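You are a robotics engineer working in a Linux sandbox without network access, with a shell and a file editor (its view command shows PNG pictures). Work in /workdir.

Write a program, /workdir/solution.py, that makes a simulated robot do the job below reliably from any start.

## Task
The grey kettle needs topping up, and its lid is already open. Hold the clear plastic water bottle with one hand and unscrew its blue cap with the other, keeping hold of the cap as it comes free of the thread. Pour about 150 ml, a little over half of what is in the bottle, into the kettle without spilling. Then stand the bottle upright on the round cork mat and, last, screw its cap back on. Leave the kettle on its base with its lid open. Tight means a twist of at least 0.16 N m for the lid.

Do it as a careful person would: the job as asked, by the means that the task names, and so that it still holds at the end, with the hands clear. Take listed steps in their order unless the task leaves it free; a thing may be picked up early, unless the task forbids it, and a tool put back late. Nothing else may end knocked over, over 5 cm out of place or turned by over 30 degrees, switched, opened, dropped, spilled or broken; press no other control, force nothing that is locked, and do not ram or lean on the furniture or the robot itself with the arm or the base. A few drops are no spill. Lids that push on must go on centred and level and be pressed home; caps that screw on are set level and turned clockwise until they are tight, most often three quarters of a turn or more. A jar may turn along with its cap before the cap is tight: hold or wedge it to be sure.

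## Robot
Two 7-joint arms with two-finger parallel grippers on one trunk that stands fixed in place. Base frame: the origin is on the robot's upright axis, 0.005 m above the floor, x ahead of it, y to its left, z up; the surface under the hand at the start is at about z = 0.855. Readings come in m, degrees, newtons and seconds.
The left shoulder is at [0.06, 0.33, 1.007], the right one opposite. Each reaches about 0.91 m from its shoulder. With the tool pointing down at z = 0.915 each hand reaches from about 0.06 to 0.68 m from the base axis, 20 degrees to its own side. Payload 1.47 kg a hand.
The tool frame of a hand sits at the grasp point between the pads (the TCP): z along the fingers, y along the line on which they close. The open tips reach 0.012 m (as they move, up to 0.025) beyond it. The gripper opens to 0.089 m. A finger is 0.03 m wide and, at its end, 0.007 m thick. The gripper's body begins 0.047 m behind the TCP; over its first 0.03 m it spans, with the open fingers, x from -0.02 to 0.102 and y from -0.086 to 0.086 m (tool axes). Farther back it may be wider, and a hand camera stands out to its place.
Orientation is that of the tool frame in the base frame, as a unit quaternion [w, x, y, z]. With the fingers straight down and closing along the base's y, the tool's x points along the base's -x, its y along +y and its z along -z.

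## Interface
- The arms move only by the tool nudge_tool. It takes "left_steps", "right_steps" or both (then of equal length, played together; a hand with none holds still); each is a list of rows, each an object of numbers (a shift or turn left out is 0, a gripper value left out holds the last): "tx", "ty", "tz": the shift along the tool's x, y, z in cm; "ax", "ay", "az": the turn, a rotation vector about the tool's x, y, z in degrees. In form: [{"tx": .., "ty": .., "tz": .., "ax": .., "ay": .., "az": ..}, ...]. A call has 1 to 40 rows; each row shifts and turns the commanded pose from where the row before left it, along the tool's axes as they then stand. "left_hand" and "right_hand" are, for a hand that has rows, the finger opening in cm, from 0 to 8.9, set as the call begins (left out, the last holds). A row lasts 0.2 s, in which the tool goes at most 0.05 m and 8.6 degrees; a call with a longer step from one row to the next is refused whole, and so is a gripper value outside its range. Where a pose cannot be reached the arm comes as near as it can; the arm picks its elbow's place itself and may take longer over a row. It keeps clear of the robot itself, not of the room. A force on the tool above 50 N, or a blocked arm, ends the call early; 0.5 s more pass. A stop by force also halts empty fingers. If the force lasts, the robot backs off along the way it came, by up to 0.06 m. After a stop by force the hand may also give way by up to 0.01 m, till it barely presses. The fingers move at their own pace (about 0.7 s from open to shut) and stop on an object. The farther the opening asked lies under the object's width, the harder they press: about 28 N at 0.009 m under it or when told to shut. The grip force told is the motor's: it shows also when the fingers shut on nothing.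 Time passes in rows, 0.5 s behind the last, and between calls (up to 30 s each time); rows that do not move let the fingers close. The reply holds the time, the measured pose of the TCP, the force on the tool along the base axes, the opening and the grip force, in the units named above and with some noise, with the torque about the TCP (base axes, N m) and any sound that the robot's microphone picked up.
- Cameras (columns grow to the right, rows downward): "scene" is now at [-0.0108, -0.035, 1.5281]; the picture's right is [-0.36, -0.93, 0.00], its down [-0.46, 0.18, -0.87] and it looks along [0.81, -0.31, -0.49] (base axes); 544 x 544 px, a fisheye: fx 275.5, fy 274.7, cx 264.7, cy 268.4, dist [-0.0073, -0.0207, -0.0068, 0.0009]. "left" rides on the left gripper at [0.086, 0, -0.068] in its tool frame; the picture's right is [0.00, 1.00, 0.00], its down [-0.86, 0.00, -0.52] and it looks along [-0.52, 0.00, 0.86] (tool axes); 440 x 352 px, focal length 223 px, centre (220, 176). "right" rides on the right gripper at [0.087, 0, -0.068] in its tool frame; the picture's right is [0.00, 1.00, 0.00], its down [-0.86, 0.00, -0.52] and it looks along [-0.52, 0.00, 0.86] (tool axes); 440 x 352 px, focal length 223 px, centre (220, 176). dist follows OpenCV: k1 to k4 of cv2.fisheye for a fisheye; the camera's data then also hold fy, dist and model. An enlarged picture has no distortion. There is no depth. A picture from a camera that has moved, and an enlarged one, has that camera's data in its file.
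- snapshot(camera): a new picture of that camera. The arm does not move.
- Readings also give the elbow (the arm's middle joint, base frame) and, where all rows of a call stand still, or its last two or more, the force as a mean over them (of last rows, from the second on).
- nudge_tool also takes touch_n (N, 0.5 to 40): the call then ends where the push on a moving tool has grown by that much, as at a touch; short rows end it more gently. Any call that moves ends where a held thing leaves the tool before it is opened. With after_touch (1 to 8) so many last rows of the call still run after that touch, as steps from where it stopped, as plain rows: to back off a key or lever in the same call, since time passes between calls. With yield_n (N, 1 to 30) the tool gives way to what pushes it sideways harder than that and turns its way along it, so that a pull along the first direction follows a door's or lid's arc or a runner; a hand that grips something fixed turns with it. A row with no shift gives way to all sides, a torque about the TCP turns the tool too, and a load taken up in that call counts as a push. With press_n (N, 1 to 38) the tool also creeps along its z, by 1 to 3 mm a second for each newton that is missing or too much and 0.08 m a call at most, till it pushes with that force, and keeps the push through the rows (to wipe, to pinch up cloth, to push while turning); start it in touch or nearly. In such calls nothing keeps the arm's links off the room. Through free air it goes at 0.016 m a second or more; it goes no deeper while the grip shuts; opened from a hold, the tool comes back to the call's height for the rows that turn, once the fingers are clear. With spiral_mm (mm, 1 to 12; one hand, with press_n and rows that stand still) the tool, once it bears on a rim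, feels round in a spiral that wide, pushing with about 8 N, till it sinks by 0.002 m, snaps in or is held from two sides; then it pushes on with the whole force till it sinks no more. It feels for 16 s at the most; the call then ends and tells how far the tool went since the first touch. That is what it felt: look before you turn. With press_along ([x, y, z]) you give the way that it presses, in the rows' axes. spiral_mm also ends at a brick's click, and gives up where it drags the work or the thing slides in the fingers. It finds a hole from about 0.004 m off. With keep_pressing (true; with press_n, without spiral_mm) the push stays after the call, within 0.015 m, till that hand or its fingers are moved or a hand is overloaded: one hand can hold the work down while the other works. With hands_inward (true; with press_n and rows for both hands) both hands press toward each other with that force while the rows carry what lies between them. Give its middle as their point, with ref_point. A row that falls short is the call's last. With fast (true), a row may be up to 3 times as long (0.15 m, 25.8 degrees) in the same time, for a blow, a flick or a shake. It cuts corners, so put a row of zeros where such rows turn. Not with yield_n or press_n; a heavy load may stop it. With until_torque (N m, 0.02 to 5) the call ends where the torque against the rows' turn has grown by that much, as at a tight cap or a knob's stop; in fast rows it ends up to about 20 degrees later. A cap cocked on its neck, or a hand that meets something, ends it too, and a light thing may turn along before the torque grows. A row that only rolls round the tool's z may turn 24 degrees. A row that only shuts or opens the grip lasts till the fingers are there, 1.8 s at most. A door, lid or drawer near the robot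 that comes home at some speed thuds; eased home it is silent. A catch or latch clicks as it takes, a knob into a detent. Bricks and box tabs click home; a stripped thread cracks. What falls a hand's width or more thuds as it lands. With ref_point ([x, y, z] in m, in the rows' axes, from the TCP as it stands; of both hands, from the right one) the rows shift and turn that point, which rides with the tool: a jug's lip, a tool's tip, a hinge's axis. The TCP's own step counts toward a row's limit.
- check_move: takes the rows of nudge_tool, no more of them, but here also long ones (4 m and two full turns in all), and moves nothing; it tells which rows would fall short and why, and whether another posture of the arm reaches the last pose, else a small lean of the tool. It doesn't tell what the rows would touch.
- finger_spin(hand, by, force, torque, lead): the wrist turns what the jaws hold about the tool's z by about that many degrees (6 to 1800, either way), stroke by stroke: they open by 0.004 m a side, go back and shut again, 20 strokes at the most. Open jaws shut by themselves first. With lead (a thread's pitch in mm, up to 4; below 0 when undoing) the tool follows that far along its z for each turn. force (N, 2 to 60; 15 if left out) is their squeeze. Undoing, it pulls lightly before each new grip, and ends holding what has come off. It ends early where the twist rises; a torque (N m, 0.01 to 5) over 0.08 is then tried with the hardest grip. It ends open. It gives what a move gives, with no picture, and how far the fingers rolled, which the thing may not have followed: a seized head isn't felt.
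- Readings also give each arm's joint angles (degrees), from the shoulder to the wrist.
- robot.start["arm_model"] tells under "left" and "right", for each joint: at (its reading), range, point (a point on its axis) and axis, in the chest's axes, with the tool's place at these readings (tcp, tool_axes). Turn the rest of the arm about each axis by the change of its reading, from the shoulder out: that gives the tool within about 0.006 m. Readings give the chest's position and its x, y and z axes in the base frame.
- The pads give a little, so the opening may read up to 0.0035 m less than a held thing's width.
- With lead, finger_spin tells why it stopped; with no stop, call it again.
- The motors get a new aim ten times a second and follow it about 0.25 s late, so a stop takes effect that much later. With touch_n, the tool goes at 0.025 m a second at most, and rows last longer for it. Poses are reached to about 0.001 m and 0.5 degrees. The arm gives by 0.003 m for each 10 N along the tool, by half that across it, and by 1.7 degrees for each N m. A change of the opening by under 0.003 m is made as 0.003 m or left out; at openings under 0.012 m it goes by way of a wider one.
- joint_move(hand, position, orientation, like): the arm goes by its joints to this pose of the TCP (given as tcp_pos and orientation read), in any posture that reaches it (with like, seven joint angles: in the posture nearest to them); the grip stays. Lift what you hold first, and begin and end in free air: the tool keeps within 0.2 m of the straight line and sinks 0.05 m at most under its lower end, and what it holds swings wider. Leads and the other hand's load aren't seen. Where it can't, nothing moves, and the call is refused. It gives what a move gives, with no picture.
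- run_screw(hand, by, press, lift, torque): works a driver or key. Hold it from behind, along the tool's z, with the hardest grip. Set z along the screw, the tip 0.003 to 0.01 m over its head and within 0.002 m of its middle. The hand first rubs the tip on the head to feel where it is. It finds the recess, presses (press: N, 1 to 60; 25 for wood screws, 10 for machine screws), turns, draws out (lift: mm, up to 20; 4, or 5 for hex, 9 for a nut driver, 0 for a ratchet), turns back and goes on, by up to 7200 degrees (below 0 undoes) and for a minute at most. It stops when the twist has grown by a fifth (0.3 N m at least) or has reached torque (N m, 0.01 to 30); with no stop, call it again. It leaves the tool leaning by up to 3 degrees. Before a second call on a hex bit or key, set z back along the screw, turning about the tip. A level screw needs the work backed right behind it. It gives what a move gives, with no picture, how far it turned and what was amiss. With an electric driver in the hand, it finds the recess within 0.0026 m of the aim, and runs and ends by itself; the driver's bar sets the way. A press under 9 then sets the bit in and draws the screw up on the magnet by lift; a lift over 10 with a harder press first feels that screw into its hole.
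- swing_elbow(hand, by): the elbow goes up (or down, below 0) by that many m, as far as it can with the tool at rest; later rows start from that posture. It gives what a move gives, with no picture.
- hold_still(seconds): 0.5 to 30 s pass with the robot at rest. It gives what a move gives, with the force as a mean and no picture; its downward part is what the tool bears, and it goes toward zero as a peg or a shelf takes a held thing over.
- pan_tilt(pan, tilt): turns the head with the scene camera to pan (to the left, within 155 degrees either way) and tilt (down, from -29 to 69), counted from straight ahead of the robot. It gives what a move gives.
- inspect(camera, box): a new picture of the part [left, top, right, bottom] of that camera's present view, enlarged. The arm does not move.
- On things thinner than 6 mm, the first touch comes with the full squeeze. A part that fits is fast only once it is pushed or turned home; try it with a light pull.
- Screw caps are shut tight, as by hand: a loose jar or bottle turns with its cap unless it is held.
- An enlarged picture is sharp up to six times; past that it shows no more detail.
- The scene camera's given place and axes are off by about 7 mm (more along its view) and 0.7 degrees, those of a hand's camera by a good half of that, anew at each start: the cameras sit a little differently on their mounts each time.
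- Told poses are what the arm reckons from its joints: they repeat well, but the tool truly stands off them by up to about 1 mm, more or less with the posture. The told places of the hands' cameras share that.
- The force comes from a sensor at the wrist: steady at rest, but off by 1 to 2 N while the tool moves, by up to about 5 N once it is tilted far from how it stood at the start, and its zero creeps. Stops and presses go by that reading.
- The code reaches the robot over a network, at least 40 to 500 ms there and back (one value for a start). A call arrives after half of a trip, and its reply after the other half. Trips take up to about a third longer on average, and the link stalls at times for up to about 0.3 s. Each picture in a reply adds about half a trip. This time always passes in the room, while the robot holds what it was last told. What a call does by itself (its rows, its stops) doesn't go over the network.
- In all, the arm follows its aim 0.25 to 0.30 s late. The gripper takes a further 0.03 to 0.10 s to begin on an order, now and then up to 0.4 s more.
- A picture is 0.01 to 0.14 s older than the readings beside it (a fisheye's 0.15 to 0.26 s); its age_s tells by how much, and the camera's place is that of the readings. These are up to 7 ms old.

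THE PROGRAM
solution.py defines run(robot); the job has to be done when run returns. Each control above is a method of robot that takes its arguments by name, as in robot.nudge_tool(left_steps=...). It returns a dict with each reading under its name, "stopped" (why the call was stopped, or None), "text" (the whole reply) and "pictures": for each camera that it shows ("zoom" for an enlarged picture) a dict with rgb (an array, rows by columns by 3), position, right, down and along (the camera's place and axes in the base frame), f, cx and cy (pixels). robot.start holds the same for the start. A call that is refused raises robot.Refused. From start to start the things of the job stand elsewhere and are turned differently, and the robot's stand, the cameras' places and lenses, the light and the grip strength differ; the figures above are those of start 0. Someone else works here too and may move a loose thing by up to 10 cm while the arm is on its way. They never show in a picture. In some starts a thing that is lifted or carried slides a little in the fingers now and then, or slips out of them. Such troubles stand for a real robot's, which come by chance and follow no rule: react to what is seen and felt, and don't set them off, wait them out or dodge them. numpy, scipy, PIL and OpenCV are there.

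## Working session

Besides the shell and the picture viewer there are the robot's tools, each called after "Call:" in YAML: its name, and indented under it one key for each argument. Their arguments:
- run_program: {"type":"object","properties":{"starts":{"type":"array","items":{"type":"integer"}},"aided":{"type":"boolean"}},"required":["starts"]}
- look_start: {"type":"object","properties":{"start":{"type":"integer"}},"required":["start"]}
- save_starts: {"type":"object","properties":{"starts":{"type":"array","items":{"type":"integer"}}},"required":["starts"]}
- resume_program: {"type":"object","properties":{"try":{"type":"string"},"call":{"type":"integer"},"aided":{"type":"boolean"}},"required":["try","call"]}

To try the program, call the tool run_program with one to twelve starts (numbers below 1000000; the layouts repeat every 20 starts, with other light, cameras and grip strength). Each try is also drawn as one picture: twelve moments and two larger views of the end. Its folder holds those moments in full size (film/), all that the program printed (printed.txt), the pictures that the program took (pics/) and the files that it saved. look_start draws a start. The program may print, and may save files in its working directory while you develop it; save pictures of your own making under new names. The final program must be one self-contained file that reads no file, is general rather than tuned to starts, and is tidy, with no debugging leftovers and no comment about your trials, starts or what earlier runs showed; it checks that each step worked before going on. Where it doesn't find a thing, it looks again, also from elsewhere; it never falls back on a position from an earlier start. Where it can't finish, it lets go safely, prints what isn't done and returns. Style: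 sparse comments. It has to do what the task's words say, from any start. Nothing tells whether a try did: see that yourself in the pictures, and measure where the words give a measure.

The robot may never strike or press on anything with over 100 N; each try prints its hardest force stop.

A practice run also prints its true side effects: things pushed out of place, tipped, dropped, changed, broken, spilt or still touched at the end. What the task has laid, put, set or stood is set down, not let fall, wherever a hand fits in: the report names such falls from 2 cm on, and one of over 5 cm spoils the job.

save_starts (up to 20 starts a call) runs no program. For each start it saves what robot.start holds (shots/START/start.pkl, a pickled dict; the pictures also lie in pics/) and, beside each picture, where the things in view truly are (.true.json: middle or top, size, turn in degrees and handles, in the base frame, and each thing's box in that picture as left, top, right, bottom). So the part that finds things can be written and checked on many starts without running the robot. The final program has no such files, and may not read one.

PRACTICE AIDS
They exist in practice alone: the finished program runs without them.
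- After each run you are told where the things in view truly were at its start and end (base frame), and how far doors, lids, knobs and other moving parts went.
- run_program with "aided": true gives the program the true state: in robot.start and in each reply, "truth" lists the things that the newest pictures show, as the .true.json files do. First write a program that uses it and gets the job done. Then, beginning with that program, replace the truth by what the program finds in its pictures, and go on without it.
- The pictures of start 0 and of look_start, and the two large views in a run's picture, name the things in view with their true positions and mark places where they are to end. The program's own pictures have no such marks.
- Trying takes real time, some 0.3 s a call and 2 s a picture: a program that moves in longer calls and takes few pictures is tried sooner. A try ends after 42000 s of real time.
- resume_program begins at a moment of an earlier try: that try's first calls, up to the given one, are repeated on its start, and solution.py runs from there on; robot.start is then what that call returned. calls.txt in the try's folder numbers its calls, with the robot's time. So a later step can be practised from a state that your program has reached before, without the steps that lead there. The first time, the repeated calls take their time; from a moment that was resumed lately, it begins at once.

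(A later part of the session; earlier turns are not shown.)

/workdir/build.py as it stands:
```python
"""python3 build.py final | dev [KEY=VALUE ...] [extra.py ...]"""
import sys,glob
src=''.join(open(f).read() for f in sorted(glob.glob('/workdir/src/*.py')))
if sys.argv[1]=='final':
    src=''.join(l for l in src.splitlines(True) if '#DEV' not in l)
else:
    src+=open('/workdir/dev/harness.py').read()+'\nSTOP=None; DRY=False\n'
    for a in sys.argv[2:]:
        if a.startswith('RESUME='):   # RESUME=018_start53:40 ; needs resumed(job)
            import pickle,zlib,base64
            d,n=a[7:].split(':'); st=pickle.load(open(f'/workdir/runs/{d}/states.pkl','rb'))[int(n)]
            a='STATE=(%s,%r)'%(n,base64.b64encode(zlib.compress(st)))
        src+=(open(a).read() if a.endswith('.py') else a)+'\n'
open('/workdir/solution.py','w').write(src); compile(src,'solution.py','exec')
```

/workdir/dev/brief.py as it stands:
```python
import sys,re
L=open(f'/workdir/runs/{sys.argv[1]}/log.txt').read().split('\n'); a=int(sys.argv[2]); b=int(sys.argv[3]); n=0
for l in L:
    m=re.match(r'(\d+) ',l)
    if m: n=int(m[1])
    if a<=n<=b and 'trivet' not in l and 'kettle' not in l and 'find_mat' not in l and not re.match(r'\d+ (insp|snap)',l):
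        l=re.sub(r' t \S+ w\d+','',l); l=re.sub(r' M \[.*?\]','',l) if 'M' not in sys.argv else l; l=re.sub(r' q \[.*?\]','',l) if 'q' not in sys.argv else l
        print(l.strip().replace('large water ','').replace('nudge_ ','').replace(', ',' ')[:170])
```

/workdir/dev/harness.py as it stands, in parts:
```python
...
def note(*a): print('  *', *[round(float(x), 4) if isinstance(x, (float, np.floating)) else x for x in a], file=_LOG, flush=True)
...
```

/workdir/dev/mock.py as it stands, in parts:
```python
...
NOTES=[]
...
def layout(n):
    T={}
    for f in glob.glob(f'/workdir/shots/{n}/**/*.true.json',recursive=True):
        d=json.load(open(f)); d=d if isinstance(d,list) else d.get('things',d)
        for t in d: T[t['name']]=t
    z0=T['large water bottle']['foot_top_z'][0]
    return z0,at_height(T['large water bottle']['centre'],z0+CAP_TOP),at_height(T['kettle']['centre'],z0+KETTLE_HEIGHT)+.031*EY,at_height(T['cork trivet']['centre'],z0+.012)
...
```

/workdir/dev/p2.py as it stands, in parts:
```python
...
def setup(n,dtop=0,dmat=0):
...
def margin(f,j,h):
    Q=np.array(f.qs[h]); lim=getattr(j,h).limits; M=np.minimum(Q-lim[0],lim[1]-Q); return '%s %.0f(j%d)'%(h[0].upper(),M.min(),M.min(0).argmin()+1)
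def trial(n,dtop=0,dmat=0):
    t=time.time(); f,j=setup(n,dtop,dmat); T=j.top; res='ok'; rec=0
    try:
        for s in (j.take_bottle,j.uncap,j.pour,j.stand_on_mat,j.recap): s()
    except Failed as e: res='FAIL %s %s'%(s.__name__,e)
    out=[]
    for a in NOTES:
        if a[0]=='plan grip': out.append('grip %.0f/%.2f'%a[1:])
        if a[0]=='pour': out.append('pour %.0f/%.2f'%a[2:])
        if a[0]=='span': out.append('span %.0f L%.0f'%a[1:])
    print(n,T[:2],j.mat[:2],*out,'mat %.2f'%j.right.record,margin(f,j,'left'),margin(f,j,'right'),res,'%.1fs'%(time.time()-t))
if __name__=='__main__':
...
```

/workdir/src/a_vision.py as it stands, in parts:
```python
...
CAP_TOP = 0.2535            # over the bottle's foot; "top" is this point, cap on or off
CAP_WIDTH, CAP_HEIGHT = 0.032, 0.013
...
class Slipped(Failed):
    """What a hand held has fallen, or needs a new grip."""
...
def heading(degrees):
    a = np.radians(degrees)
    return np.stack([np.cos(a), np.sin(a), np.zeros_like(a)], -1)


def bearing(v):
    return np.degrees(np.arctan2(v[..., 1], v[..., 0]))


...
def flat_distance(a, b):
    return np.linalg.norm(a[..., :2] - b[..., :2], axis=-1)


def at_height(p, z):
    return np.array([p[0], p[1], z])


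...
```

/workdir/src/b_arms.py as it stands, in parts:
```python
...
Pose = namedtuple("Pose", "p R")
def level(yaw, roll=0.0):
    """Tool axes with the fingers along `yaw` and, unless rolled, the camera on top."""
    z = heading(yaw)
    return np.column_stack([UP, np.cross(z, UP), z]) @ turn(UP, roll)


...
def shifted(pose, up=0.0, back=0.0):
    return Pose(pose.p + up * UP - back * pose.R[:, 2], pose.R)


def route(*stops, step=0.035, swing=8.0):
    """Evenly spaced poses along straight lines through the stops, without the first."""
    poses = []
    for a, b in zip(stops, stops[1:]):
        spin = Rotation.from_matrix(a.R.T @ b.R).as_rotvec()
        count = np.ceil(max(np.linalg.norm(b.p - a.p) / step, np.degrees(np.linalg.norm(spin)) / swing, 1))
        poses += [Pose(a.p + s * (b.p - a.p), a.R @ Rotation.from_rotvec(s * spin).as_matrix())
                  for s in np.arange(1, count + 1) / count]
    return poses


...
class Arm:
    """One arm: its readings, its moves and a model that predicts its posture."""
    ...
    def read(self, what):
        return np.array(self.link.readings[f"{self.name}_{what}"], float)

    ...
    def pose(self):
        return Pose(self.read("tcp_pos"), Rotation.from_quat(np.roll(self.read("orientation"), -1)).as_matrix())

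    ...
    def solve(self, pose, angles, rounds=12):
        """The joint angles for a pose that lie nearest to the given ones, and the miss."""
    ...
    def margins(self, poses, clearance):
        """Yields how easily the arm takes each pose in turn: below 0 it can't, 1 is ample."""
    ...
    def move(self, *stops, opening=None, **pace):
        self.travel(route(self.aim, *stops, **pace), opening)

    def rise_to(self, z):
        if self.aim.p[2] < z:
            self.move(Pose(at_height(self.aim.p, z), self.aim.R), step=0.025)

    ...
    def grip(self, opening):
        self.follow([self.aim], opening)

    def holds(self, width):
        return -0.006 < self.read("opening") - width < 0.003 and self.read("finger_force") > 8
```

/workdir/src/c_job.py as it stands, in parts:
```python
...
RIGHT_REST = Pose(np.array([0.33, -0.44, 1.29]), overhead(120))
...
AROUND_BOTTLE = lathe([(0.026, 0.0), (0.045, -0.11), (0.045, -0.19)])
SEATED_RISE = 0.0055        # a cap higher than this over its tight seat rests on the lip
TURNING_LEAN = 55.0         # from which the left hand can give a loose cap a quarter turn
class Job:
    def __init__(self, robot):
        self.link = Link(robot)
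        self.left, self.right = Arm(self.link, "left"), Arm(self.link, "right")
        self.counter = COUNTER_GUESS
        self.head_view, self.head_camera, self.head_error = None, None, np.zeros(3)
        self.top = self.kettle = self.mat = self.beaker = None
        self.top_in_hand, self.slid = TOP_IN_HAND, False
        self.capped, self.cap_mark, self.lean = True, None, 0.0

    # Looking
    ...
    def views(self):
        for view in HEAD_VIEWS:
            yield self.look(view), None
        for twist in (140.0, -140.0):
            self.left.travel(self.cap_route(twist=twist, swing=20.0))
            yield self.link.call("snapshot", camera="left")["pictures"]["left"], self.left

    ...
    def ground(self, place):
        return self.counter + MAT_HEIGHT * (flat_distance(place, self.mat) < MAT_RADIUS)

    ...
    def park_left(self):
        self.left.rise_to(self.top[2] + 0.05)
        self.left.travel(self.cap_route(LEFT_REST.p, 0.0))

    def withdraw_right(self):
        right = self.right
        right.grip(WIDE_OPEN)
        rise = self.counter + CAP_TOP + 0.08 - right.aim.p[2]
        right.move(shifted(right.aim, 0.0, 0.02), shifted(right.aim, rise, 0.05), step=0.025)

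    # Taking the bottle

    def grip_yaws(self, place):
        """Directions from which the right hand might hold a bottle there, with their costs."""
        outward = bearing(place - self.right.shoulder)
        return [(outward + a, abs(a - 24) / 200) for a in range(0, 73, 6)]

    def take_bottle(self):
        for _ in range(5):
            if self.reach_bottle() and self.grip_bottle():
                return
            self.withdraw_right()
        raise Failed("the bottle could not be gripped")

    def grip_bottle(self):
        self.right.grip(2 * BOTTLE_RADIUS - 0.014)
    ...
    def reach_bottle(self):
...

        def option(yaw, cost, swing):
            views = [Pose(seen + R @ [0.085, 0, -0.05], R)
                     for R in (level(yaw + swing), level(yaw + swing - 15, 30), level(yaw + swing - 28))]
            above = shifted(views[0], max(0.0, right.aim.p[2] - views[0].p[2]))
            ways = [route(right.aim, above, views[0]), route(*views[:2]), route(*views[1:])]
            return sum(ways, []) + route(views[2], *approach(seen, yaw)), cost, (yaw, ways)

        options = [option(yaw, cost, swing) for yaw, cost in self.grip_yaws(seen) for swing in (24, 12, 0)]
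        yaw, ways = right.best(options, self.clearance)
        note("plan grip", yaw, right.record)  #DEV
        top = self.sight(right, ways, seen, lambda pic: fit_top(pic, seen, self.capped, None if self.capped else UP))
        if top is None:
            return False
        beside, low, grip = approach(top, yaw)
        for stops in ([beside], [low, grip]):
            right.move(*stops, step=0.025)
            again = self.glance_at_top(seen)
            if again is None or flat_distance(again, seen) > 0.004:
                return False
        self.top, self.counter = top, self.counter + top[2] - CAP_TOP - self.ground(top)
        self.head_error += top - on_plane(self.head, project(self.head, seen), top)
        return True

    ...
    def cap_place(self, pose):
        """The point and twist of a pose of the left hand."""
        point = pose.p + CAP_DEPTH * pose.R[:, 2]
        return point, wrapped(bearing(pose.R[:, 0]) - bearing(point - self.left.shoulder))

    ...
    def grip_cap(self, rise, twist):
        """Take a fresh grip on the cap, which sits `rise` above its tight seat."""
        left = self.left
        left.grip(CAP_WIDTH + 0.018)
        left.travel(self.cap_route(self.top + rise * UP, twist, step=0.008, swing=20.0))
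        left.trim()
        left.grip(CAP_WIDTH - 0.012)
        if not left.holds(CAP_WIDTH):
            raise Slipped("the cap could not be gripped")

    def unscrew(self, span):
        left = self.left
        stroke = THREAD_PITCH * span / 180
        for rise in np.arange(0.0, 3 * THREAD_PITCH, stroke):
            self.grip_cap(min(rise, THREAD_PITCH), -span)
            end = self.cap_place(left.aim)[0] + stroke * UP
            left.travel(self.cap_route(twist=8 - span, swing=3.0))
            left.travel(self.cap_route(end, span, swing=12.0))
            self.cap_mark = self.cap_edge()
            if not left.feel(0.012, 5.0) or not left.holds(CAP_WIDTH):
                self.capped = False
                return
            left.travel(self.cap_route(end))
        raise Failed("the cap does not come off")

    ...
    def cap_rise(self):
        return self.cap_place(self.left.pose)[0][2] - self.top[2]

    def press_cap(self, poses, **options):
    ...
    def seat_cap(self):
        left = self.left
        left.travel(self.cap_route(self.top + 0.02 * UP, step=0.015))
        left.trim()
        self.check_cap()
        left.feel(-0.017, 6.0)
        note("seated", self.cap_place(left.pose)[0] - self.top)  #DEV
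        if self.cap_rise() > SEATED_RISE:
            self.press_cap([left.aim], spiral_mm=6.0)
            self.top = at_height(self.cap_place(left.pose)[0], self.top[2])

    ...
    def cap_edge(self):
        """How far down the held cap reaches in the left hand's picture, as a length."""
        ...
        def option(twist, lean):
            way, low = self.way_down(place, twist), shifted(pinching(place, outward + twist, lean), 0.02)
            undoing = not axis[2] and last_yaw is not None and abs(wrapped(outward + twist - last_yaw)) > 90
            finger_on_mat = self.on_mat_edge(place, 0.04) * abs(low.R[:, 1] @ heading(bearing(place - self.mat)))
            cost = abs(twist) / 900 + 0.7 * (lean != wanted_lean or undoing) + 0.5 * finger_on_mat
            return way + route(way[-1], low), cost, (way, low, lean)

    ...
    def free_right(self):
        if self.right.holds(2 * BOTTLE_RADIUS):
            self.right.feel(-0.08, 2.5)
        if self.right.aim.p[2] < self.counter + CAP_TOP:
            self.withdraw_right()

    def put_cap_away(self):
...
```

```bash
cd /workdir && python3 dev/brief.py 023_start68 238 275 q | cut -c1-150; cat > dev/p4.py <<'E'
exec(open('/workdir/dev/p2.py').read().split("if __name__")[0])
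for n in range(20):
    if n==9: continue
    f,j=setup(n); res='ok'
    try:
        for s in (j.take_bottle,j.uncap,j.pour,j.stand_on_mat): s()
        j.park_left(); j.withdraw_right(); j.right.rise_to(RIGHT_REST.p[2]); j.right.move(RIGHT_REST); q=j.right.read('joint angles').round()
        j.take_bottle()
    except Failed as e: res=str(e)
    print(n,j.top[:2],q,res,'%.2f'%j.right.record,margin(f,j,'right'))
E
python3 dev/p4.py
```

```text
238 touch_n=6.0 left=9 [0.5286 0.4358 1.1384] F [-1.3 1.0 4.4] o 0.0315 q [-1 2 -12 86 1 92 154]
T bottle [0.529 0.436 0.994] -28.0 0
T lid [0.529 0.436 1.119] -78.0 0
* seated [-0.0003 -0.0008  0.0057]
239 press_n=6.0 spiral_mm=6.0 left=1 [0.5283 0.4373 1.1384] F [-0.29 0.28 5.48] o 0.0315 q [-2 3 -12 86 1 92 156] !! ['the left tool went since the fi
T bottle [0.528 0.437 0.994] -26.0 0
T lid [0.529 0.437 1.119] -76.0 0
* pressed [-0.0007  0.0006  0.0057]
240 left=2 [0.5294 0.439 1.1683] F [-0.3 0.7 -0.6] o 0.0315 q [-2 5 -12 78 1 98 156]
T bottle [0.53 0.435 0.994] -26.0 0
T lid [0.53 0.439 1.149] -75.0 1
241 left=23 [0.3619 0.4259 1.2998] F [-0.1 1.3 -0.5] o 0.0315 q [5 -13 -16 72 -4 121 8]
T bottle [0.528 0.436 0.994] -26.0 0
T lid [0.362 0.426 1.28] 135.0 1
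242 right_hand=8.9 right=1 [0.527 0.4342 0.9673] F [3.01 -0.17 -2.3] o 0.0885 q [45 78 40 32 86 22 -127]
T bottle [0.529 0.436 0.994] -25.0 0
T lid [0.362 0.426 1.281] 136.0 1
243 right=10 [0.5199 0.3834 1.1874] F [3.0 -0.3 -1.7] o 0.0885 q [37 50 37 52 77 18 -105]
244 right=5 [0.52 0.3822 1.2899] F [3.0 -0.2 -1.1] o 0.0885 q [48 55 20 27 55 26 -70]
245 right=25 [0.3303 -0.4421 1.2856] F [0.0 0.4 -0.2] o 0.0885 q [0 -20 -14 81 -5 119 -136]
* lay [0.42   0.33   0.9368] yaw 89.9682 lean 0.0 0.965
246 left=18 [0.4253 0.3281 0.9344] F [-0.2 1.0 -0.6] o 0.0315 q [-4 -18 4 141 2 57 91]
T lid [0.425 0.328 0.915] -153.0 1
247 touch_n=2.5 left=40 [0.4253 0.3283 0.8829] F [0.0 1.2 0.3] o 0.0315 q [-4 -13 4 146 1 48 91] !! ["stopped in row 37 (left hand): the force on the 
T lid [0.425 0.328 0.863] -153.0 1
248 left=1 [0.425 0.3286 0.8838] F [-0.2 1.1 -0.5] o 0.0315 q [-4 -13 4 146 1 48 91]
T lid [0.425 0.328 0.864] -153.0 1
249 left_hand=5.0 left=1 [0.4251 0.3286 0.8839] F [-0.08 1.07 -0.34] o 0.0495 q [-4 -13 5 146 1 48 91]
T lid [0.425 0.328 0.863] -153.0 0
250 left=4 [0.4249 0.3284 0.9371] F [0.1 1.2 -0.4] o 0.0495 q [-4 -18 4 140 2 58 91]
251 left_hand=5.0 left=1 [0.4249 0.3284 0.9368] F [-0.01 1.11 -0.26] o 0.0495 q [-4 -18 4 140 2 58 91]
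252 left=10 [0.425 0.3281 1.1701] F [0.4 1.5 -0.4] o 0.0495 q [-5 -18 4 102 1 97 91]
253 left=13 [0.3617 0.4261 1.3018] F [0.0 0.9 -0.2] o 0.0495 q [1 -13 -14 71 -3 122 7]
* fit_cap [0.4185 0.3236 0.8705] 0.7454 [0. 0. 1.]
* rim -0.1507
256 left=11 [0.4298 0.327 1.1837] F [-0.3 1.2 0.1] o 0.0495 q [-2 -17 2 98 1 98 72]
* fit_cap [0.4228 0.3261 0.86  ] 0.7861 [0. 0. 1.]
* rim -0.1353
258 left=21 [0.4305 0.3268 1.1833] F [-0.1 1.1 -0.1] o 0.0495 q [16 -17 -12 98 -3 98 -64]
* fit_cap [0.4267 0.3316 0.8595] 0.8017 [0. 0. 1.]
* rim -0.1386
260 left=11 [0.4305 0.3272 1.1834] F [-0.1 1.2 0.0] o 0.0495 q [6 -16 -4 98 -1 98 4]
* fit_cap [0.4225 0.3301 0.8596] 0.7999 [0. 0. 1.]
* rim -0.1703
* sight left [0.4257 0.3281 0.8549] bias [-0.0025 -0.0021  0.0001] res 0.0002
* fit_cap [0.4224 0.3303 0.8596] 0.8015 [0. 0. 1.]
* rim -0.1555
* pick [0.4257 0.3281 0.8548] [0. 0. 1.] lean 0.0 twist -105.0 0.8833
263 left=22 [0.4311 0.3265 0.8995] F [0.1 1.3 -0.5] o 0.0495 q [23 -15 -22 143 -7 51 -97]
264 left=1 [0.4253 0.3273 0.9007] F [-0.1 1.0 -0.4] o 0.0495 q [22 -16 -22 144 -7 51 -97]
265 touch_n=3.0 left=21 [0.4255 0.3279 0.8797] F [-0.3 1.3 -0.2] o 0.0495 q [22 -14 -22 146 -7 47 -98] !! ["stopped in row 17 (left hand): the force o
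266 left=1 [0.4254 0.3276 0.8828] F [0.0 1.0 -0.2] o 0.0495 q [22 -14 -22 146 -7 48 -98]
267 left_hand=2.0 left=1 [0.4255 0.3276 0.8828] F [-0.09 1.1 -0.33] o 0.0312 q [22 -14 -22 146 -7 48 -98]
* cap edge 0.0443
269 left=3 [0.4246 0.3277 0.9372] F [0.1 1.1 -0.5] o 0.0312 q [22 -20 -20 140 -8 58 -96]
T lid [0.425 0.328 0.918] -153.0 0
270 left=10 [0.4254 0.3276 1.1711] F [0.0 1.1 -0.4] o 0.0312 q [23 -19 -17 102 -5 97 -97]
T lid [0.425 0.328 1.152] -153.0 0
271 left=16 [0.3564 0.4275 1.3019] F [-0.1 1.1 -0.2] o 0.0312 q [-2 -13 -12 72 -3 122 6]
T lid [0.356 0.427 1.285] -30.0 0
T lid [0.356 0.427 1.286] -30.0 0
* fit_top [0.4836 0.3985 1.1539] 0.6516
274 left=1 [0.3565 0.4273 1.302] F [-0.27 1.16 -0.24] o 0.0312 q [-2 -14 -12 72 -3 122 6]
* lay [0.42   0.33   0.9368] yaw 89.9682 lean 0.0 0.965
275 left=18 [0.4066 0.3499 1.1565] F [0.3 1.2 -0.2] o 0.0195 q [-9 -22 4 108 2 95 72] !! ['heard: thud' 'stopped in row 8 (left hand): the held thing 
T lid [0.436 0.442 0.873] -119.0 98

0 [0.41 0.2 ] [ -28.  -19.    4.   79.    1.  119. -144.] ok 1.00 R 10(j7)
1 [0.67 0.27] [  -1.  -20.  -13.   79.   -5.  120. -136.] ok 1.00 R 18(j7)
2 [0.33 0.11] [  -4.  -19.  -11.   79.   -4.  120. -137.] ok 0.94 R 9(j7)
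3 [0.54 0.34] [  -3.  -19.  -12.   79.   -5.  120. -137.] ok 1.00 R 12(j7)
4 [0.42 0.21] [ -32.  -19.    6.   79.    2.  119. -145.] ok 1.00 R 19(j7)
5 [0.55 0.23] [ -21.  -19.   -1.   79.   -0.  119. -142.] ok 0.70 R 10(j7)
6 [0.39 0.09] [ -24.  -19.    1.   79.    0.  119. -143.] ok 1.00 R 15(j7)
7 [0.42 0.29] [ -28.  -19.    4.   79.    1.  119. -144.] ok 0.94 R 17(j4)
8 [0.52 0.44] [ -38.   42.  -11.  -33.   41.  169. -126.] the right arm has no safe way 1.00 R -44(j4)
10 [0.42 0.19] [ -14.  -19.   -5.   79.   -2.  119. -140.] ok 0.94 R 20(j7)
11 [0.43 0.28] [ -24.  -19.    1.   79.    0.  119. -143.] ok 0.94 R 15(j7)
12 [0.41 0.35] [ -13.  -19.   -6.   79.   -2.  119. -140.] ok 0.97 R 9(j7)
13 [0.46 0.18] [ -43.  -20.   13.   79.    5.  120. -148.] ok 0.96 R 14(j4)
14 [0.6 0.2] [ -25.  -19.    2.   79.    1.  119. -143.] ok 0.82 R 15(j4)
15 [0.57 0.23] [ -17.  -19.   -3.   79.   -1.  119. -141.] ok 0.97 R 16(j7)
16 [0.47 0.24] [ -22.  -19.   -0.   79.   -0.  119. -142.] ok 0.94 R 18(j7)
17 [0.43 0.42] [   6.  -20.  -17.   79.   -7.  120. -134.] ok 1.00 R 18(j7)
18 [0.55 0.14] [ -22.  -19.    0.   79.    0.  119. -142.] ok 0.93 R 14(j4)
19 [0.49 0.17] [ -13.  -19.   -6.   79.   -2.  119. -140.] ok 0.94 R 17(j7)
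```

```bash
cd /workdir && python3 - <<'E'
import re
s=open('src/b_arms.py').read()
s=s.replace('''def route(*stops''','''def above(pose, other):
    """The pose moved a little toward another one and raised to its height."""
    return Pose(at_height(pose.p + 0.12 * (other.p - pose.p), max(pose.p[2], other.p[2])), pose.R)


def route(*stops''')
open('src/b_arms.py','w').write(s)
s=open('src/c_job.py').read()
s=s.replace('''            above = shifted(views[0], max(0.0, right.aim.p[2] - views[0].p[2]))
            ways = [route(right.aim, above, views[0]), route(*views[:2]), route(*views[1:])]
''','''            ways = [route(right.aim, above(views[0], right.aim), views[0]), route(*views[:2]), route(*views[1:])]
''')
s=s.replace('''    # Taking the bottle
''','''    def park_right(self):
        self.withdraw_right()
        self.right.move(above(self.right.aim, RIGHT_REST), RIGHT_REST)

    # Taking the bottle
''')
s=s.replace('''            self.withdraw_right()
            self.right.rise_to(RIGHT_REST.p[2])
            self.right.move(RIGHT_REST)
''','''            self.park_right()
''')
s=s.replace('''        if self.right.aim.p[2] < self.counter + CAP_TOP:
            self.withdraw_right()
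''','''        if self.right.aim.p[2] < self.counter + CAP_TOP:
            self.park_right()
''')
s=s.replace('''        self.capped, self.cap_mark, self.lean = True, None, 0.0
''','''        self.capped, self.lean = True, 0.0
        self.cap_mark, self.cap_overhang = None, 0.0
''')
s=s.replace('''        left.grip(CAP_WIDTH - 0.012)
        if not left.holds(CAP_WIDTH):
            raise Slipped("the cap could not be gripped")
''','''        left.grip(CAP_WIDTH - 0.012)
        self.cap_overhang = 0.0
        if not left.holds(CAP_WIDTH):
            raise Slipped("the cap could not be gripped")
''')
s=s.replace('''        return self.cap_place(self.left.pose)[0][2] - self.top[2]
''','''        return self.cap_place(self.left.pose)[0][2] - self.cap_overhang - self.top[2]
''')
s=s.replace('''        self.cap_mark = self.cap_edge()
        left.move(low, way[-1], step=0.02)
''','''        self.cap_mark = self.cap_edge()
        self.cap_overhang = self.cap_place(left.pose)[0][2] - CAP_HEIGHT - place[2]
        note("overhang", self.cap_overhang)  #DEV
        left.move(low, way[-1], step=0.02)
''')
s=s.replace('''note("seated", self.cap_place(left.pose)[0] - self.top)''','''note("seated", self.cap_place(left.pose)[0] - self.top, self.cap_rise())''')
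open('src/c_job.py','w').write(s)
E
python3 dev/p4.py; python3 dev/p2.py | awk '{print $1,$0~/ok/?"ok":$0}' | tr '\n' ' '
```

```text
0 [0.41 0.2 ] [ -29.  -19.    4.   79.    2.  119. -144.] ok 1.00 R 9(j7)
1 [0.67 0.27] [  -1.  -20.  -13.   79.   -5.  120. -136.] ok 1.00 R 18(j7)
2 [0.33 0.11] [  -5.  -19.  -11.   79.   -4.  120. -137.] ok 0.94 R 9(j7)
3 [0.54 0.34] [  -2.  -20.  -12.   79.   -5.  120. -136.] ok 1.00 R 12(j7)
4 [0.42 0.21] [ -34.  -19.    7.   79.    3.  119. -145.] ok 1.00 R 19(j7)
5 [0.55 0.23] [ -51.  -20.   18.   79.    7.  120. -151.] ok 0.87 R 12(j7)
6 [0.4  0.09] [ -15.  -19.   -4.   79.   -2.  119. -140.] ok 0.94 R 16(j7)
7 [0.42 0.29] [ -29.  -19.    4.   79.    2.  119. -144.] ok 0.94 R 17(j4)
8 [0.52 0.44] [ -38.   42.  -11.  -33.   41.  169. -126.] the right arm has no safe way 0.99 R -44(j4)
10 [0.42 0.19] [ -13.  -19.   -6.   79.   -2.  119. -140.] ok 0.94 R 20(j7)
11 [0.43 0.28] [ -25.  -19.    2.   79.    1.  119. -143.] ok 0.94 R 15(j7)
12 [0.41 0.35] [ -14.  -19.   -5.   79.   -2.  119. -140.] ok 0.97 R 9(j7)
13 [0.47 0.18] [ -47.  -20.   15.   79.    6.  120. -150.] ok 1.00 R 14(j4)
14 [0.6 0.2] [ -25.  -19.    2.   79.    1.  119. -143.] ok 0.82 R 15(j4)
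15 [0.57 0.23] [ -17.  -19.   -3.   79.   -1.  119. -141.] ok 0.97 R 16(j7)
16 [0.47 0.24] [ -21.  -19.   -0.   79.   -0.  119. -142.] ok 0.94 R 18(j7)
17 [0.43 0.42] [   6.  -20.  -17.   79.   -7.  120. -134.] ok 1.00 R 18(j7)
18 [0.55 0.14] [ -23.  -19.    0.   79.    0.  119. -142.] ok 0.95 R 14(j4)
19 [0.49 0.17] [ -13.  -19.   -6.   79.   -2.  119. -139.] ok 0.94 R 17(j7)
0 ok 1 ok 2 ok 3 ok 4 ok 5 ok 6 ok 7 ok 8 ok 10 ok 11 ok 12 ok 13 ok 14 ok 15 ok 16 ok 17 ok 18 ok 19 ok 
```

```bash
cd /workdir && for s in 64 76 77 95 68; do echo == $s; grep -E "\* (pick|lay|seated|felt|sight)|EMULATE|left_hand=2.0" runs/023_start$s/log.txt | sed -e 's/ F .*//' -e 's/bias.*//' | cut -c1-130; done
```

```text
== 64
  * sight right [ 0.4236 -0.0313  1.1194] 
  * sight left [ 0.4232 -0.032   1.1194] 
  * felt [ 0.4232 -0.032   1.1196]
30 nudge_ left_hand=2.0 left=1 t 39.7 w3 [0.4227, -0.032, 1.1318]
  * EMULATE check_cap
38 nudge_ left_hand=2.0 left=1 t 57.7 w3 [0.4591, 0.3006, 1.2061]
  * sight left [0.4831 0.5637 0.8657] 
  * pick [0.4831 0.5637 0.8661] [-0. -0. -1.] lean 55.0 twist -45.0 0.95
60 nudge_ left_hand=2.0 left=1 t 93.7 w3 [0.4713, 0.5669, 0.8952]
  * lay [0.5    0.43   0.9481] yaw -77.2233 lean -35.0 0.9596
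  * sight left [0.488  0.4457 0.8661] 
  * pick [0.488  0.4457 0.8661] [-0.1736  0.9848  0.    ] lean 55.0 twist -95.0975 0.8943
84 nudge_ left_hand=2.0 left=1 t 143.4 w3 [0.4861, 0.4579, 0.8958]
  * lay [0.5    0.43   0.9481] yaw -77.2233 lean -35.0 0.9941
  * sight left [0.4903 0.4342 0.8661] 
  * pick [0.4903 0.4342 0.8661] [0. 0. 1.] lean 0.0 twist -15.0 0.9833
108 nudge_ left_hand=2.0 left=1 t 190.4 w3 [0.4908, 0.4337, 0.8926]
  * sight right [ 0.424  -0.0319  1.1191] 
  * sight left [0.414  0.2134 1.1307] 
  * seated [ 0.0001 -0.0002  0.0119]
  * lay [0.42   0.43   0.9476] yaw -74.5095 lean 0.0 0.982
  * sight left [0.4197 0.4301 0.8654] 
  * pick [0.4197 0.4301 0.8656] [0. 0. 1.] lean 0.0 twist -15.0 0.9833
193 nudge_ left_hand=2.0 left=1 t 317.9 w2 [0.42, 0.43, 0.8927]
  * sight right [0.4135 0.2131 1.1312] 
  * sight left [0.411  0.2138 1.1312] 
  * seated [-0.0001  0.0002  0.005 ]
== 76
  * sight right [0.2914 0.0708 1.1125] 
  * sight left [0.2928 0.0706 1.1125] 
  * felt [0.2928 0.0706 1.1128]
30 nudge_ left_hand=2.0 left=1 t 47.1 w4 [0.293, 0.0703, 1.1255]
  * EMULATE check_cap
  * lay [0.42   0.43   0.9413] yaw -74.4652 lean 0.0 0.9616
  * sight left [0.4197 0.4287 0.8593] 
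  * pick [0.4197 0.4287 0.8593] [0. 0. 1.] lean 55.0 twist -75.0 0.9167
57 nudge_ left_hand=2.0 left=1 t 115.8 w3 [0.4126, 0.44, 0.888]
  * lay [0.42   0.43   0.9413] yaw -74.4652 lean -35.0 0.9996
65 nudge_ left_hand=2.0 left=1 t 135.7 w3 [0.42, 0.4292, 0.942]
  * sight left [0.4165 0.4518 0.8592] 
  * pick [0.4165 0.4518 0.8593] [-0.1736  0.9848  0.    ] lean 55.0 twist 81.1323 0.9099
112 nudge_ left_hand=2.0 left=1 t 226.7 w2 [0.4187, 0.4403, 0.8882]
  * lay [0.42   0.43   0.9413] yaw -74.4652 lean -35.0 0.9934
  * sight left [0.4162 0.4414 0.8593] 
  * pick [0.4162 0.4414 0.8593] [0. 0. 1.] lean 0.0 twist -15.0 0.9833
137 nudge_ left_hand=2.0 left=1 t 284.4 w2 [0.4168, 0.4417, 0.8861]
  * sight right [0.2929 0.0707 1.111 ] 
  * sight left [0.4738 0.2479 1.1233] 
  * seated [ 0.0005 -0.0005  0.0126]
  * lay [0.5    0.43   0.9395] yaw -77.1862 lean 0.0 0.958
  * sight left [0.4994 0.4297 0.8576] 
  * pick [0.4994 0.4297 0.8575] [0. 0. 1.] lean 0.0 twist -15.0 0.9833
224 nudge_ left_hand=2.0 left=1 t 437.9 w3 [0.4992, 0.4294, 0.8859]
  * sight right [0.4727 0.2481 1.1243] 
  * sight left [0.476  0.2489 1.1243] 
  * seated [-0.0005  0.0002  0.0051]
== 77
  * sight right [ 0.382  -0.0611  1.1196] 
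  * sight left [ 0.3813 -0.061   1.1196] 
  * felt [ 0.3813 -0.061   1.121 ]
30 nudge_ left_hand=2.0 left=1 t 44.3 w3 [0.3818, -0.0609, 1.133]
  * EMULATE check_cap
38 nudge_ left_hand=2.0 left=1 t 64.1 w3 [0.4581, 0.4955, 1.207]
  * sight left [0.3547 0.4289 0.8673] 
  * pick [0.3547 0.4289 0.8675] [ 0.866 -0.5   -0.   ] lean 55.0 twist 131.4982 0.0446
60 nudge_ left_hand=2.0 left=1 t 106.5 w2 [0.3647, 0.4235, 0.9053]
  * lay [0.42   0.23   0.9495] yaw -105.5454 lean -35.0 0.9372
  * sight left [0.4187 0.2802 0.8674] 
  * pick [0.4187 0.2802 0.8675] [-0. -1. -0.] lean 55.0 twist -82.0651 0.9088
84 nudge_ left_hand=2.0 left=1 t 168.1 w2 [0.4179, 0.2923, 0.8965]
  * lay [0.42   0.23   0.9495] yaw -105.5454 lean -35.0 0.9849
  * sight left [0.4154 0.2514 0.8672] 
  * pick [0.4154 0.2514 0.8675] [0.342  0.9397 0.    ] lean 55.0 twist -97.5111 0.8917
108 nudge_ left_hand=2.0 left=1 t 225.0 w2 [0.4187, 0.2627, 0.8964]
  * lay [0.42   0.23   0.9495] yaw -105.5454 lean -35.0 0.9934
  * sight left [0.4274 0.2465 0.8675] 
  * pick [0.4274 0.2465 0.8675] [0. 0. 1.] lean 0.0 twist -15.0 0.9833
132 nudge_ left_hand=2.0 left=1 t 279.6 w2 [0.4279, 0.2467, 0.8941]
  * sight right [ 0.3797 -0.0611  1.1209] 
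  * sight left [0.4289 0.4179 1.1326] 
  * seated [ 0.0001 -0.      0.0114]
== 95
  * sight right [ 0.3379 -0.0371  1.1087] 
  * sight left [ 0.3377 -0.0375  1.1087] 
  * felt [ 0.3377 -0.0375  1.1091]
30 nudge_ left_hand=2.0 left=1 t 47.2 w4 [0.3376, -0.0374, 1.1214]
  * sight left [0.5751 0.2357 1.1217] 
  * EMULATE come_over_top
  * seated [ 0.0007 -0.0006  0.0095]
  * lay [0.42   0.43   0.9376] yaw -74.4759 lean 0.0 0.982
  * sight left [0.4189 0.4268 0.8557] 
  * pick [0.4189 0.4268 0.8556] [0. 0. 1.] lean 0.0 twist -15.0 0.9833
102 nudge_ left_hand=2.0 left=1 t 201.8 w2 [0.4197, 0.4264, 0.8823]
  * sight right [0.5743 0.2352 1.1206] 
  * sight left [0.5758 0.2361 1.1206] 
  * seated [ 0.0001 -0.0004  0.0053]
== 68
  * sight right [0.4056 0.0337 1.1089] 
  * sight left [0.4073 0.0343 1.1089] 
  * felt [0.4073 0.0343 1.1097]
30 nudge_ left_hand=2.0 left=1 t 36.3 w4 [0.4074, 0.0342, 1.1218]
  * EMULATE check_cap
  * lay [0.42   0.33   0.9382] yaw -90.0318 lean 0.0 0.9448
  * sight left [0.4191 0.33   0.8562] 
  * pick [0.4191 0.33   0.8562] [0. 0. 1.] lean 55.0 twist -75.0 0.9167
57 nudge_ left_hand=2.0 left=1 t 98.7 w3 [0.4158, 0.3412, 0.8854]
  * lay [0.42   0.33   0.9382] yaw -90.0318 lean -35.0 0.9997
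65 nudge_ left_hand=2.0 left=1 t 116.6 w3 [0.4194, 0.3281, 0.9387]
  * sight left [0.4192 0.3511 0.8559] 
  * pick [0.4192 0.3511 0.8562] [0. 1. 0.] lean 55.0 twist -93.3316 0.8963
88 nudge_ left_hand=2.0 left=1 t 157.4 w2 [0.4188, 0.3627, 0.8855]
  * lay [0.42   0.33   0.9382] yaw -90.0318 lean -35.0 0.9937
  * sight left [0.4199 0.3404 0.8557] 
  * pick [0.4199 0.3404 0.8562] [-0. -1. -0.] lean 55.0 twist -91.6213 0.8982
112 nudge_ left_hand=2.0 left=1 t 205.3 w2 [0.4194, 0.3527, 0.8853]
  * lay [0.42   0.33   0.9382] yaw -90.0318 lean -35.0 0.9969
  * sight left [0.4284 0.3497 0.8563] 
  * pick [0.4284 0.3497 0.8562] [0. 1. 0.] lean 55.0 twist -93.0291 0.8966
136 nudge_ left_hand=2.0 left=1 t 252.9 w2 [0.4279, 0.3624, 0.8854]
  * lay [0.42   0.33   0.9382] yaw -90.0318 lean -35.0 0.9936
  * sight left [0.4242 0.3327 0.8561] 
  * pick [0.4242 0.3327 0.8562] [0. 0. 1.] lean 0.0 twist -15.0 0.9833
160 nudge_ left_hand=2.0 left=1 t 298.8 w2 [0.4244, 0.3324, 0.883]
  * sight right [0.4077 0.0316 1.1083] 
  * sight left [0.5289 0.4365 1.1207] 
  * seated [-0.0003 -0.0008  0.0057]
  * lay [0.42   0.33   0.9368] yaw 89.9682 lean 0.0 0.965
  * sight left [0.4257 0.3281 0.8549] 
  * pick [0.4257 0.3281 0.8548] [0. 0. 1.] lean 0.0 twist -105.0 0.8833
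267 nudge_ left_hand=2.0 left=1 t 459.5 w3 [0.4255, 0.3276, 0.8828]
  * lay [0.42   0.33   0.9368] yaw 89.9682 lean 0.0 0.965
```

```bash
cd /workdir && cat > /tmp/a.py <<'E'
exec(open('/workdir/dev/p2.py').read().split("if __name__")[0])
f,j=setup(8)
for s in (j.take_bottle,j.uncap,j.pour,j.stand_on_mat): s()
j.park_left(); n=len(f.qs['right']); print(j.right.aim.p,bearing(j.right.aim.R[:,2])); j.park_right()
for q in f.qs['right'][n-1:n+22]: print(q.round())
f,j=setup(8); j.top=at_height(np.array([.529,.436]),j.top[2]+.012); j.capped=False
try: j.take_bottle(); print(j.right.record,NOTES)
except Failed as e: print(e)
E
python3 /tmp/a.py
```

```text
[0.53 0.44 0.98] 82.80525307911095
[  46.   78.   40.   30.   82.   21. -123.]
[  46.   78.   40.   30.   82.   21. -123.]
[  46.   78.   40.   30.   82.   21. -123.]
[  37.   72.   46.   45.   91.   19. -138.]
[  36.   69.   46.   47.   90.   18. -136.]
[  36.   66.   46.   49.   90.   18. -133.]
[  36.   63.   46.   50.   88.   17. -130.]
[  36.   61.   45.   51.   87.   17. -126.]
[  36.   58.   43.   51.   85.   16. -122.]
[  36.   56.   42.   51.   82.   16. -117.]
[  37.   54.   40.   51.   80.   17. -112.]
[  38.   52.   38.   50.   77.   17. -106.]
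[  39.   50.   35.   49.   73.   18. -100.]
[  39.   50.   35.   49.   73.   18. -100.]
[  34.   43.   38.   57.   77.   18. -103.]
[  30.   37.   39.   64.   80.   19. -103.]
[  26.   32.   40.   69.   82.   21. -102.]
[  22.   26.   40.   74.   83.   23. -100.]
[ 17.  19.  39.  81.  80.  28. -96.]
[ 12.  12.  38.  86.  78.  35. -92.]
[  9.   6.  36.  91.  75.  42. -89.]
[  5.   1.  33.  94.  72.  49. -87.]
[  2.  -3.  31.  96.  69.  57. -86.]
-0.2741607617708054 [('plan grip', np.float64(76.52082844769711), np.float64(-0.2741607617708054))]
```

```bash
cd /workdir && sed -i 's/j.withdraw_right(); j.right.rise_to(RIGHT_REST.p\[2\]); j.right.move(RIGHT_REST);/j.park_right();/' dev/p4.py && cat > /tmp/a.py <<'E'
import sys; sys.argv=sys.argv[:1]
exec(open('/workdir/dev/p2.py').read().split("if __name__")[0])
_best=Arm.best
def best(self,options,clearance):
  print(self.limits)
  for poses,cost,label in options[:21]:
    ms=list(self.margins(poses,clearance)); k=int(np.argmax(np.array(ms)<max(min(ms)+.01,-.3))); q=self.read('joint angles')
    for p in poses[:k+1]: q0=q; q,miss=self.solve(p,q)
    print(round(label[0]),'at %d/%d'%(k,len(ms)),[len(w) for w in label[1]],'m %.2f'%ms[k],q.round(),'dq %.0f miss %.4f'%(np.abs(q-q0).max(),miss))
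  return _best(self,options,clearance)
Arm.best=best
f,j=setup(8); j.top=at_height(np.array([.529,.436]),j.top[2]+.012); j.capped=False
try: j.take_bottle(); print(j.right.record,NOTES)
except Failed as e: print(e)
E
python3 /tmp/a.py
```

```text
[[-175. -116. -175.   -3. -175.  -95. -175.]
 [ 175.  118.  175.  181.  175.  178.  175.]]
59 at 36/45 [26, 5, 5] m -0.43 [ 51.  58.  45.  45.  47. -26. -84.] dq 41 miss 0.0001
59 at 37/45 [26, 5, 5] m -0.48 [ 68.  56.  -5.  53.  41. -23. -35.] dq 42 miss 0.0001
59 at 38/45 [26, 5, 5] m -0.85 [ 68.  57.  -8.  58.  28. -26. -19.] dq 48 miss 0.0000
65 at 36/45 [26, 5, 5] m -0.26 [  41.   65.   79.   44.   47.  -26. -115.] dq 39 miss 0.0000
65 at 36/45 [26, 5, 5] m -1.26 [ 63.  55.  10.  47.  51. -21. -58.] dq 54 miss 0.0000
65 at 31/45 [26, 5, 5] m -1.20 [ 80.  57. -37.  47.  75.  -9. -20.] dq 53 miss 0.0000
71 at 25/45 [26, 5, 5] m -7.07 [ 44.  68.  40.  16.  42.  41. -76.] dq 24 miss 0.0082
71 at 36/45 [26, 5, 5] m -1.26 [ 45.  60.  57.  48.  43. -25. -89.] dq 54 miss 0.0001
71 at 36/45 [26, 5, 5] m -1.03 [ 76.  57. -22.  49.  56. -16. -36.] dq 50 miss 0.0000
77 at 24/45 [26, 5, 5] m -11.25 [ 41.  67.  42.  15.  40.  50. -75.] dq 21 miss 0.0124
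77 at 36/45 [26, 5, 5] m -0.24 [  39.   64.   79.   45.   53.  -22. -119.] dq 39 miss 0.0001
77 at 36/45 [26, 5, 5] m -2.52 [ 54.  55.  29.  50.  42. -23. -64.] dq 73 miss 0.0001
83 at 22/45 [26, 5, 5] m -0.96 [ 34.  60.  37.  22.  50.  60. -76.] dq 18 miss 0.0021
83 at 25/45 [26, 5, 5] m -7.07 [ 44.  68.  40.  16.  42.  41. -76.] dq 24 miss 0.0082
83 at 36/45 [26, 5, 5] m -1.78 [ 41.  61.  65.  50.  42. -23. -95.] dq 62 miss 0.0000
89 at 21/45 [26, 5, 5] m -16.48 [ 28.  56.  42.  29.  50.  66. -77.] dq 12 miss 0.0176
89 at 24/45 [26, 5, 5] m -11.25 [ 41.  67.  42.  15.  40.  50. -75.] dq 21 miss 0.0124
89 at 44/45 [26, 5, 5] m -0.29 [  45.   87.   66.   21.   36.   25. -104.] dq 22 miss 0.0014
95 at 19/45 [26, 5, 5] m -9.56 [ 22.  52.  40.  29.  47.  80. -74.] dq 12 miss 0.0107
95 at 22/45 [26, 5, 5] m -0.96 [ 34.  60.  37.  22.  50.  60. -76.] dq 18 miss 0.0021
95 at 25/45 [26, 5, 5] m -7.07 [ 44.  68.  40.  16.  42.  41. -76.] dq 24 miss 0.0082
-0.2741607617708054 [('plan grip', np.float64(76.52082844769711), np.float64(-0.2741607617708054))]
```

```bash
cd /workdir && python3 - <<'E'
s=open('src/c_job.py').read()
s=s.replace('''        def option(yaw, cost, swing):
            views = [Pose(seen + R @ [0.085, 0, -0.05], R)
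                     for R in (level(yaw + swing), level(yaw + swing - 15, 30), level(yaw + swing - 28))]
''','''        def option(yaw, cost, first, last):
            views = [Pose(seen + R @ [0.085, 0, -0.05], R)
                     for R in (level(yaw + first), level(yaw + (first + last) / 2, 30), level(yaw + last))]
''')
s=s.replace('''        options = [option(yaw, cost, swing) for yaw, cost in self.grip_yaws(seen) for swing in (24, 12, 0)]
        yaw, ways = right.best(options, self.clearance)
''','''        sweeps = [(0.0, 24, -4), (0.0, 12, -16), (0.0, 0, -28), (0.7, -4, 0)]
        yaw, ways = right.best([option(yaw, cost + extra, *sweep) for yaw, cost in self.grip_yaws(seen)
                                for extra, *sweep in sweeps], self.clearance)
''')
s=s.replace('''        if top is None:
            return False
        beside, low, grip''','''        if top is None:
            return False
        top = top if self.capped else at_height(top, self.ground(top) + CAP_TOP)
        beside, low, grip''')
s=s.replace("SEATED_RISE = 0.0055 ","SEATED_RISE = 0.006  ")
open('src/c_job.py','w').write(s)
E
sed -i 's/options\[:21\]/options[3:32:4]/' /tmp/a.py; python3 /tmp/a.py; python3 dev/p4.py
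```

```text
[[-175. -116. -175.   -3. -175.  -95. -175.]
 [ 175.  118.  175.  181.  175.  178.  175.]]
59 at 42/43 [26, 4, 4] m -9.69 [ 60.  94.  93.  14. -12. -15. -81.] dq 30 miss 0.0108
65 at 34/43 [26, 4, 4] m 0.58 [  38.   63.   76.   48.   50.  -22. -112.] dq 26 miss 0.0000
71 at 36/43 [26, 4, 4] m -0.81 [  38.   74.   96.   30.   98.  -17. -184.] dq 37 miss 0.0001
77 at 41/43 [26, 4, 4] m 0.91 [  34.   77.   67.   44.   92.    7. -156.] dq 3 miss 0.0001
83 at 0/43 [26, 4, 4] m 1.00 [ -20.  -18.    0.   78.    4.  122. -136.] dq 6 miss 0.0000
89 at 29/43 [26, 4, 4] m -10.63 [ 44.  71.  51.  14.  26.  33. -41.] dq 22 miss 0.0117
95 at 26/43 [26, 4, 4] m -0.93 [ 43.  66.  40.  21.  43.  35. -70.] dq 16 miss 0.0020
101 at 25/43 [26, 4, 4] m -12.36 [ 35.  62.  52.  33.  38.  36. -81.] dq 22 miss 0.0135
0.30000000000000004 [('plan grip', np.float64(82.52082844769711), 0.30000000000000004)]
0 [0.41 0.2 ] [ -29.  -19.    4.   79.    2.  119. -144.] ok 1.00 R 9(j7)
1 [0.67 0.27] [ -10.  -19.   -8.   79.   -3.  119. -139.] ok 1.00 R 18(j7)
2 [0.33 0.11] [  -3.  -19.  -12.   79.   -5.  120. -136.] ok 0.94 R 9(j7)
3 [0.54 0.34] [ -10.  -19.   -8.   79.   -3.  119. -139.] ok 1.00 R 12(j7)
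4 [0.42 0.21] [ -33.  -19.    7.   79.    3.  119. -145.] ok 1.00 R 19(j7)
5 [0.55 0.23] [ -59.  -21.   22.   79.    9.  120. -153.] ok 0.70 R 12(j7)
6 [0.4  0.09] [ -14.  -19.   -5.   79.   -2.  119. -140.] ok 0.94 R 16(j7)
7 [0.42 0.29] [ -32.  -19.    6.   79.    2.  119. -145.] ok 0.94 R 17(j4)
8 [0.52 0.44] [ -16.  -19.   -4.   79.   -1.  119. -140.] ok 0.30 R 11(j7)
10 [0.42 0.19] [ -13.  -19.   -6.   79.   -2.  119. -140.] ok 0.94 R 20(j7)
11 [0.43 0.28] [ -27.  -19.    3.   79.    1.  119. -143.] ok 0.94 R 15(j7)
12 [0.41 0.35] [ -18.  -19.   -3.   79.   -1.  119. -141.] ok 0.97 R 9(j7)
13 [0.47 0.18] [ -45.  -20.   14.   79.    5.  120. -149.] ok 1.00 R 14(j4)
14 [0.6 0.2] [ -28.  -19.    3.   79.    1.  119. -144.] ok 0.82 R 15(j4)
15 [0.57 0.23] [ -19.  -19.   -2.   79.   -1.  119. -141.] ok 0.97 R 16(j7)
16 [0.47 0.24] [ -23.  -19.    0.   79.    0.  119. -142.] ok 0.94 R 18(j7)
17 [0.43 0.42] [  -4.  -19.  -11.   79.   -4.  120. -137.] ok 1.00 R 18(j7)
18 [0.55 0.15] [ -22.  -19.   -0.   79.   -0.  119. -142.] ok 0.96 R 14(j4)
19 [0.49 0.17] [ -12.  -19.   -7.   79.   -2.  119. -139.] ok 0.94 R 17(j7)
```

```bash
cd /workdir && cat > dev/p5.py <<'E'
exec(open('/workdir/dev/p2.py').read().split("if __name__")[0])
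rng=np.random.default_rng(int(sys.argv[1]))
for n in range(20):
    if n==9: continue
    for k in range(2):
        while True:
            d=rng.uniform(.04,.1)*heading(rng.uniform(0,360)); z0,top,ket,mat=layout(n); t,m=top+d*(k==0),mat+d*(k==1)
            if flat_distance(t,m)>.115 and flat_distance(t,ket)>.14 and t[0]>.27 and m[0]>.3: break
        trial(n,d*(k==0),d*(k==1))
E
for i in 1 2 3; do python3 dev/p5.py $i > /tmp/p5_$i.txt & done; wait; cat /tmp/p5_*.txt | wc -l; cat /tmp/p5_*.txt | grep -v " ok "
```

```text
86
8 [0.41 0.04] [0.54 0.52] grip 71/1.00 span 155 L0 pour 60/0.74 mat 0.74 L 19(j7) R 21(j4) FAIL stand_on_mat the right arm has no safe way 1.1sTraceback (most recent call last):
  File "/workdir/dev/p5.py", line 9, in <module>
    trial(n,d*(k==0),d*(k==1))
    ~~~~~^^^^^^^^^^^^^^^^^^^^^
  File "<string>", line 42, in trial
AttributeError: 'Arm' object has no attribute 'record'
```

```bash
cd /workdir && sed -i "s/'mat %.2f'%j.right.record/'mat %.2f'%getattr(j.right,'record',-9)/" dev/p2.py; nproc; for i in 1 2 3 4 5 6; do OMP_NUM_THREADS=1 python3 dev/p5.py $i > /tmp/p5_$i.txt & done; wait; cat /tmp/p5_*.txt | wc -l; cat /tmp/p5_*.txt | grep -v " ok "
```

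```text
2
228
5 [0.57 0.03] [0.55 0.23] mat -9.00 L 59(j6) R 33(j7) FAIL take_bottle the right arm has no safe way 2.0s
8 [0.41 0.04] [0.59 0.46] grip 71/1.00 span 155 L0 pour 60/0.74 mat 0.74 L 19(j7) R 21(j4) FAIL stand_on_mat the right arm has no safe way 3.8s
8 [0.41 0.04] [0.54 0.52] grip 71/1.00 span 155 L0 pour 60/0.74 mat 0.74 L 19(j7) R 21(j4) FAIL stand_on_mat the right arm has no safe way 3.6s
1 [ 0.4  -0.02] [0.71 0.35] grip 84/0.91 span 75 L20 pour 60/0.74 mat 0.74 L 59(j6) R 20(j7) FAIL stand_on_mat the right arm has no safe way 4.4s
0 [ 0.58 -0.11] [0.41 0.2 ] mat -9.00 L 59(j6) R 33(j7) FAIL take_bottle the right arm has no safe way 2.0s
8 [0.41 0.04] [0.5  0.48] grip 71/1.00 span 155 L0 pour 60/0.74 mat 0.74 L 19(j7) R 21(j4) FAIL stand_on_mat the right arm has no safe way 3.7s
11 [ 0.59 -0.03] [0.43 0.28] mat -9.00 L 59(j6) R 33(j7) FAIL take_bottle the right arm has no safe way 2.0s
11 [ 0.61 -0.01] [0.43 0.28] mat -9.00 L 59(j6) R 33(j7) FAIL take_bottle the right arm has no safe way 2.0s
12 [0.63 0.03] [0.41 0.35] mat -9.00 L 59(j6) R 33(j7) FAIL take_bottle the right arm has no safe way 1.9s
```

```bash
cd /workdir && python3 - <<'E'
s=open('src/c_job.py').read()
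s=s.replace('''        if self.right.aim.p[2] < self.counter + CAP_TOP:
            self.park_right()
''','''        self.park_right()
''')
s=s.replace("rise = self.counter + CAP_TOP + 0.08 - right.aim.p[2]","rise = max(0.0, self.counter + CAP_TOP + 0.08 - right.aim.p[2])")
open('src/c_job.py','w').write(s)
E
python3 build.py dev dev/weigh.py
```

```text
(no output)
```

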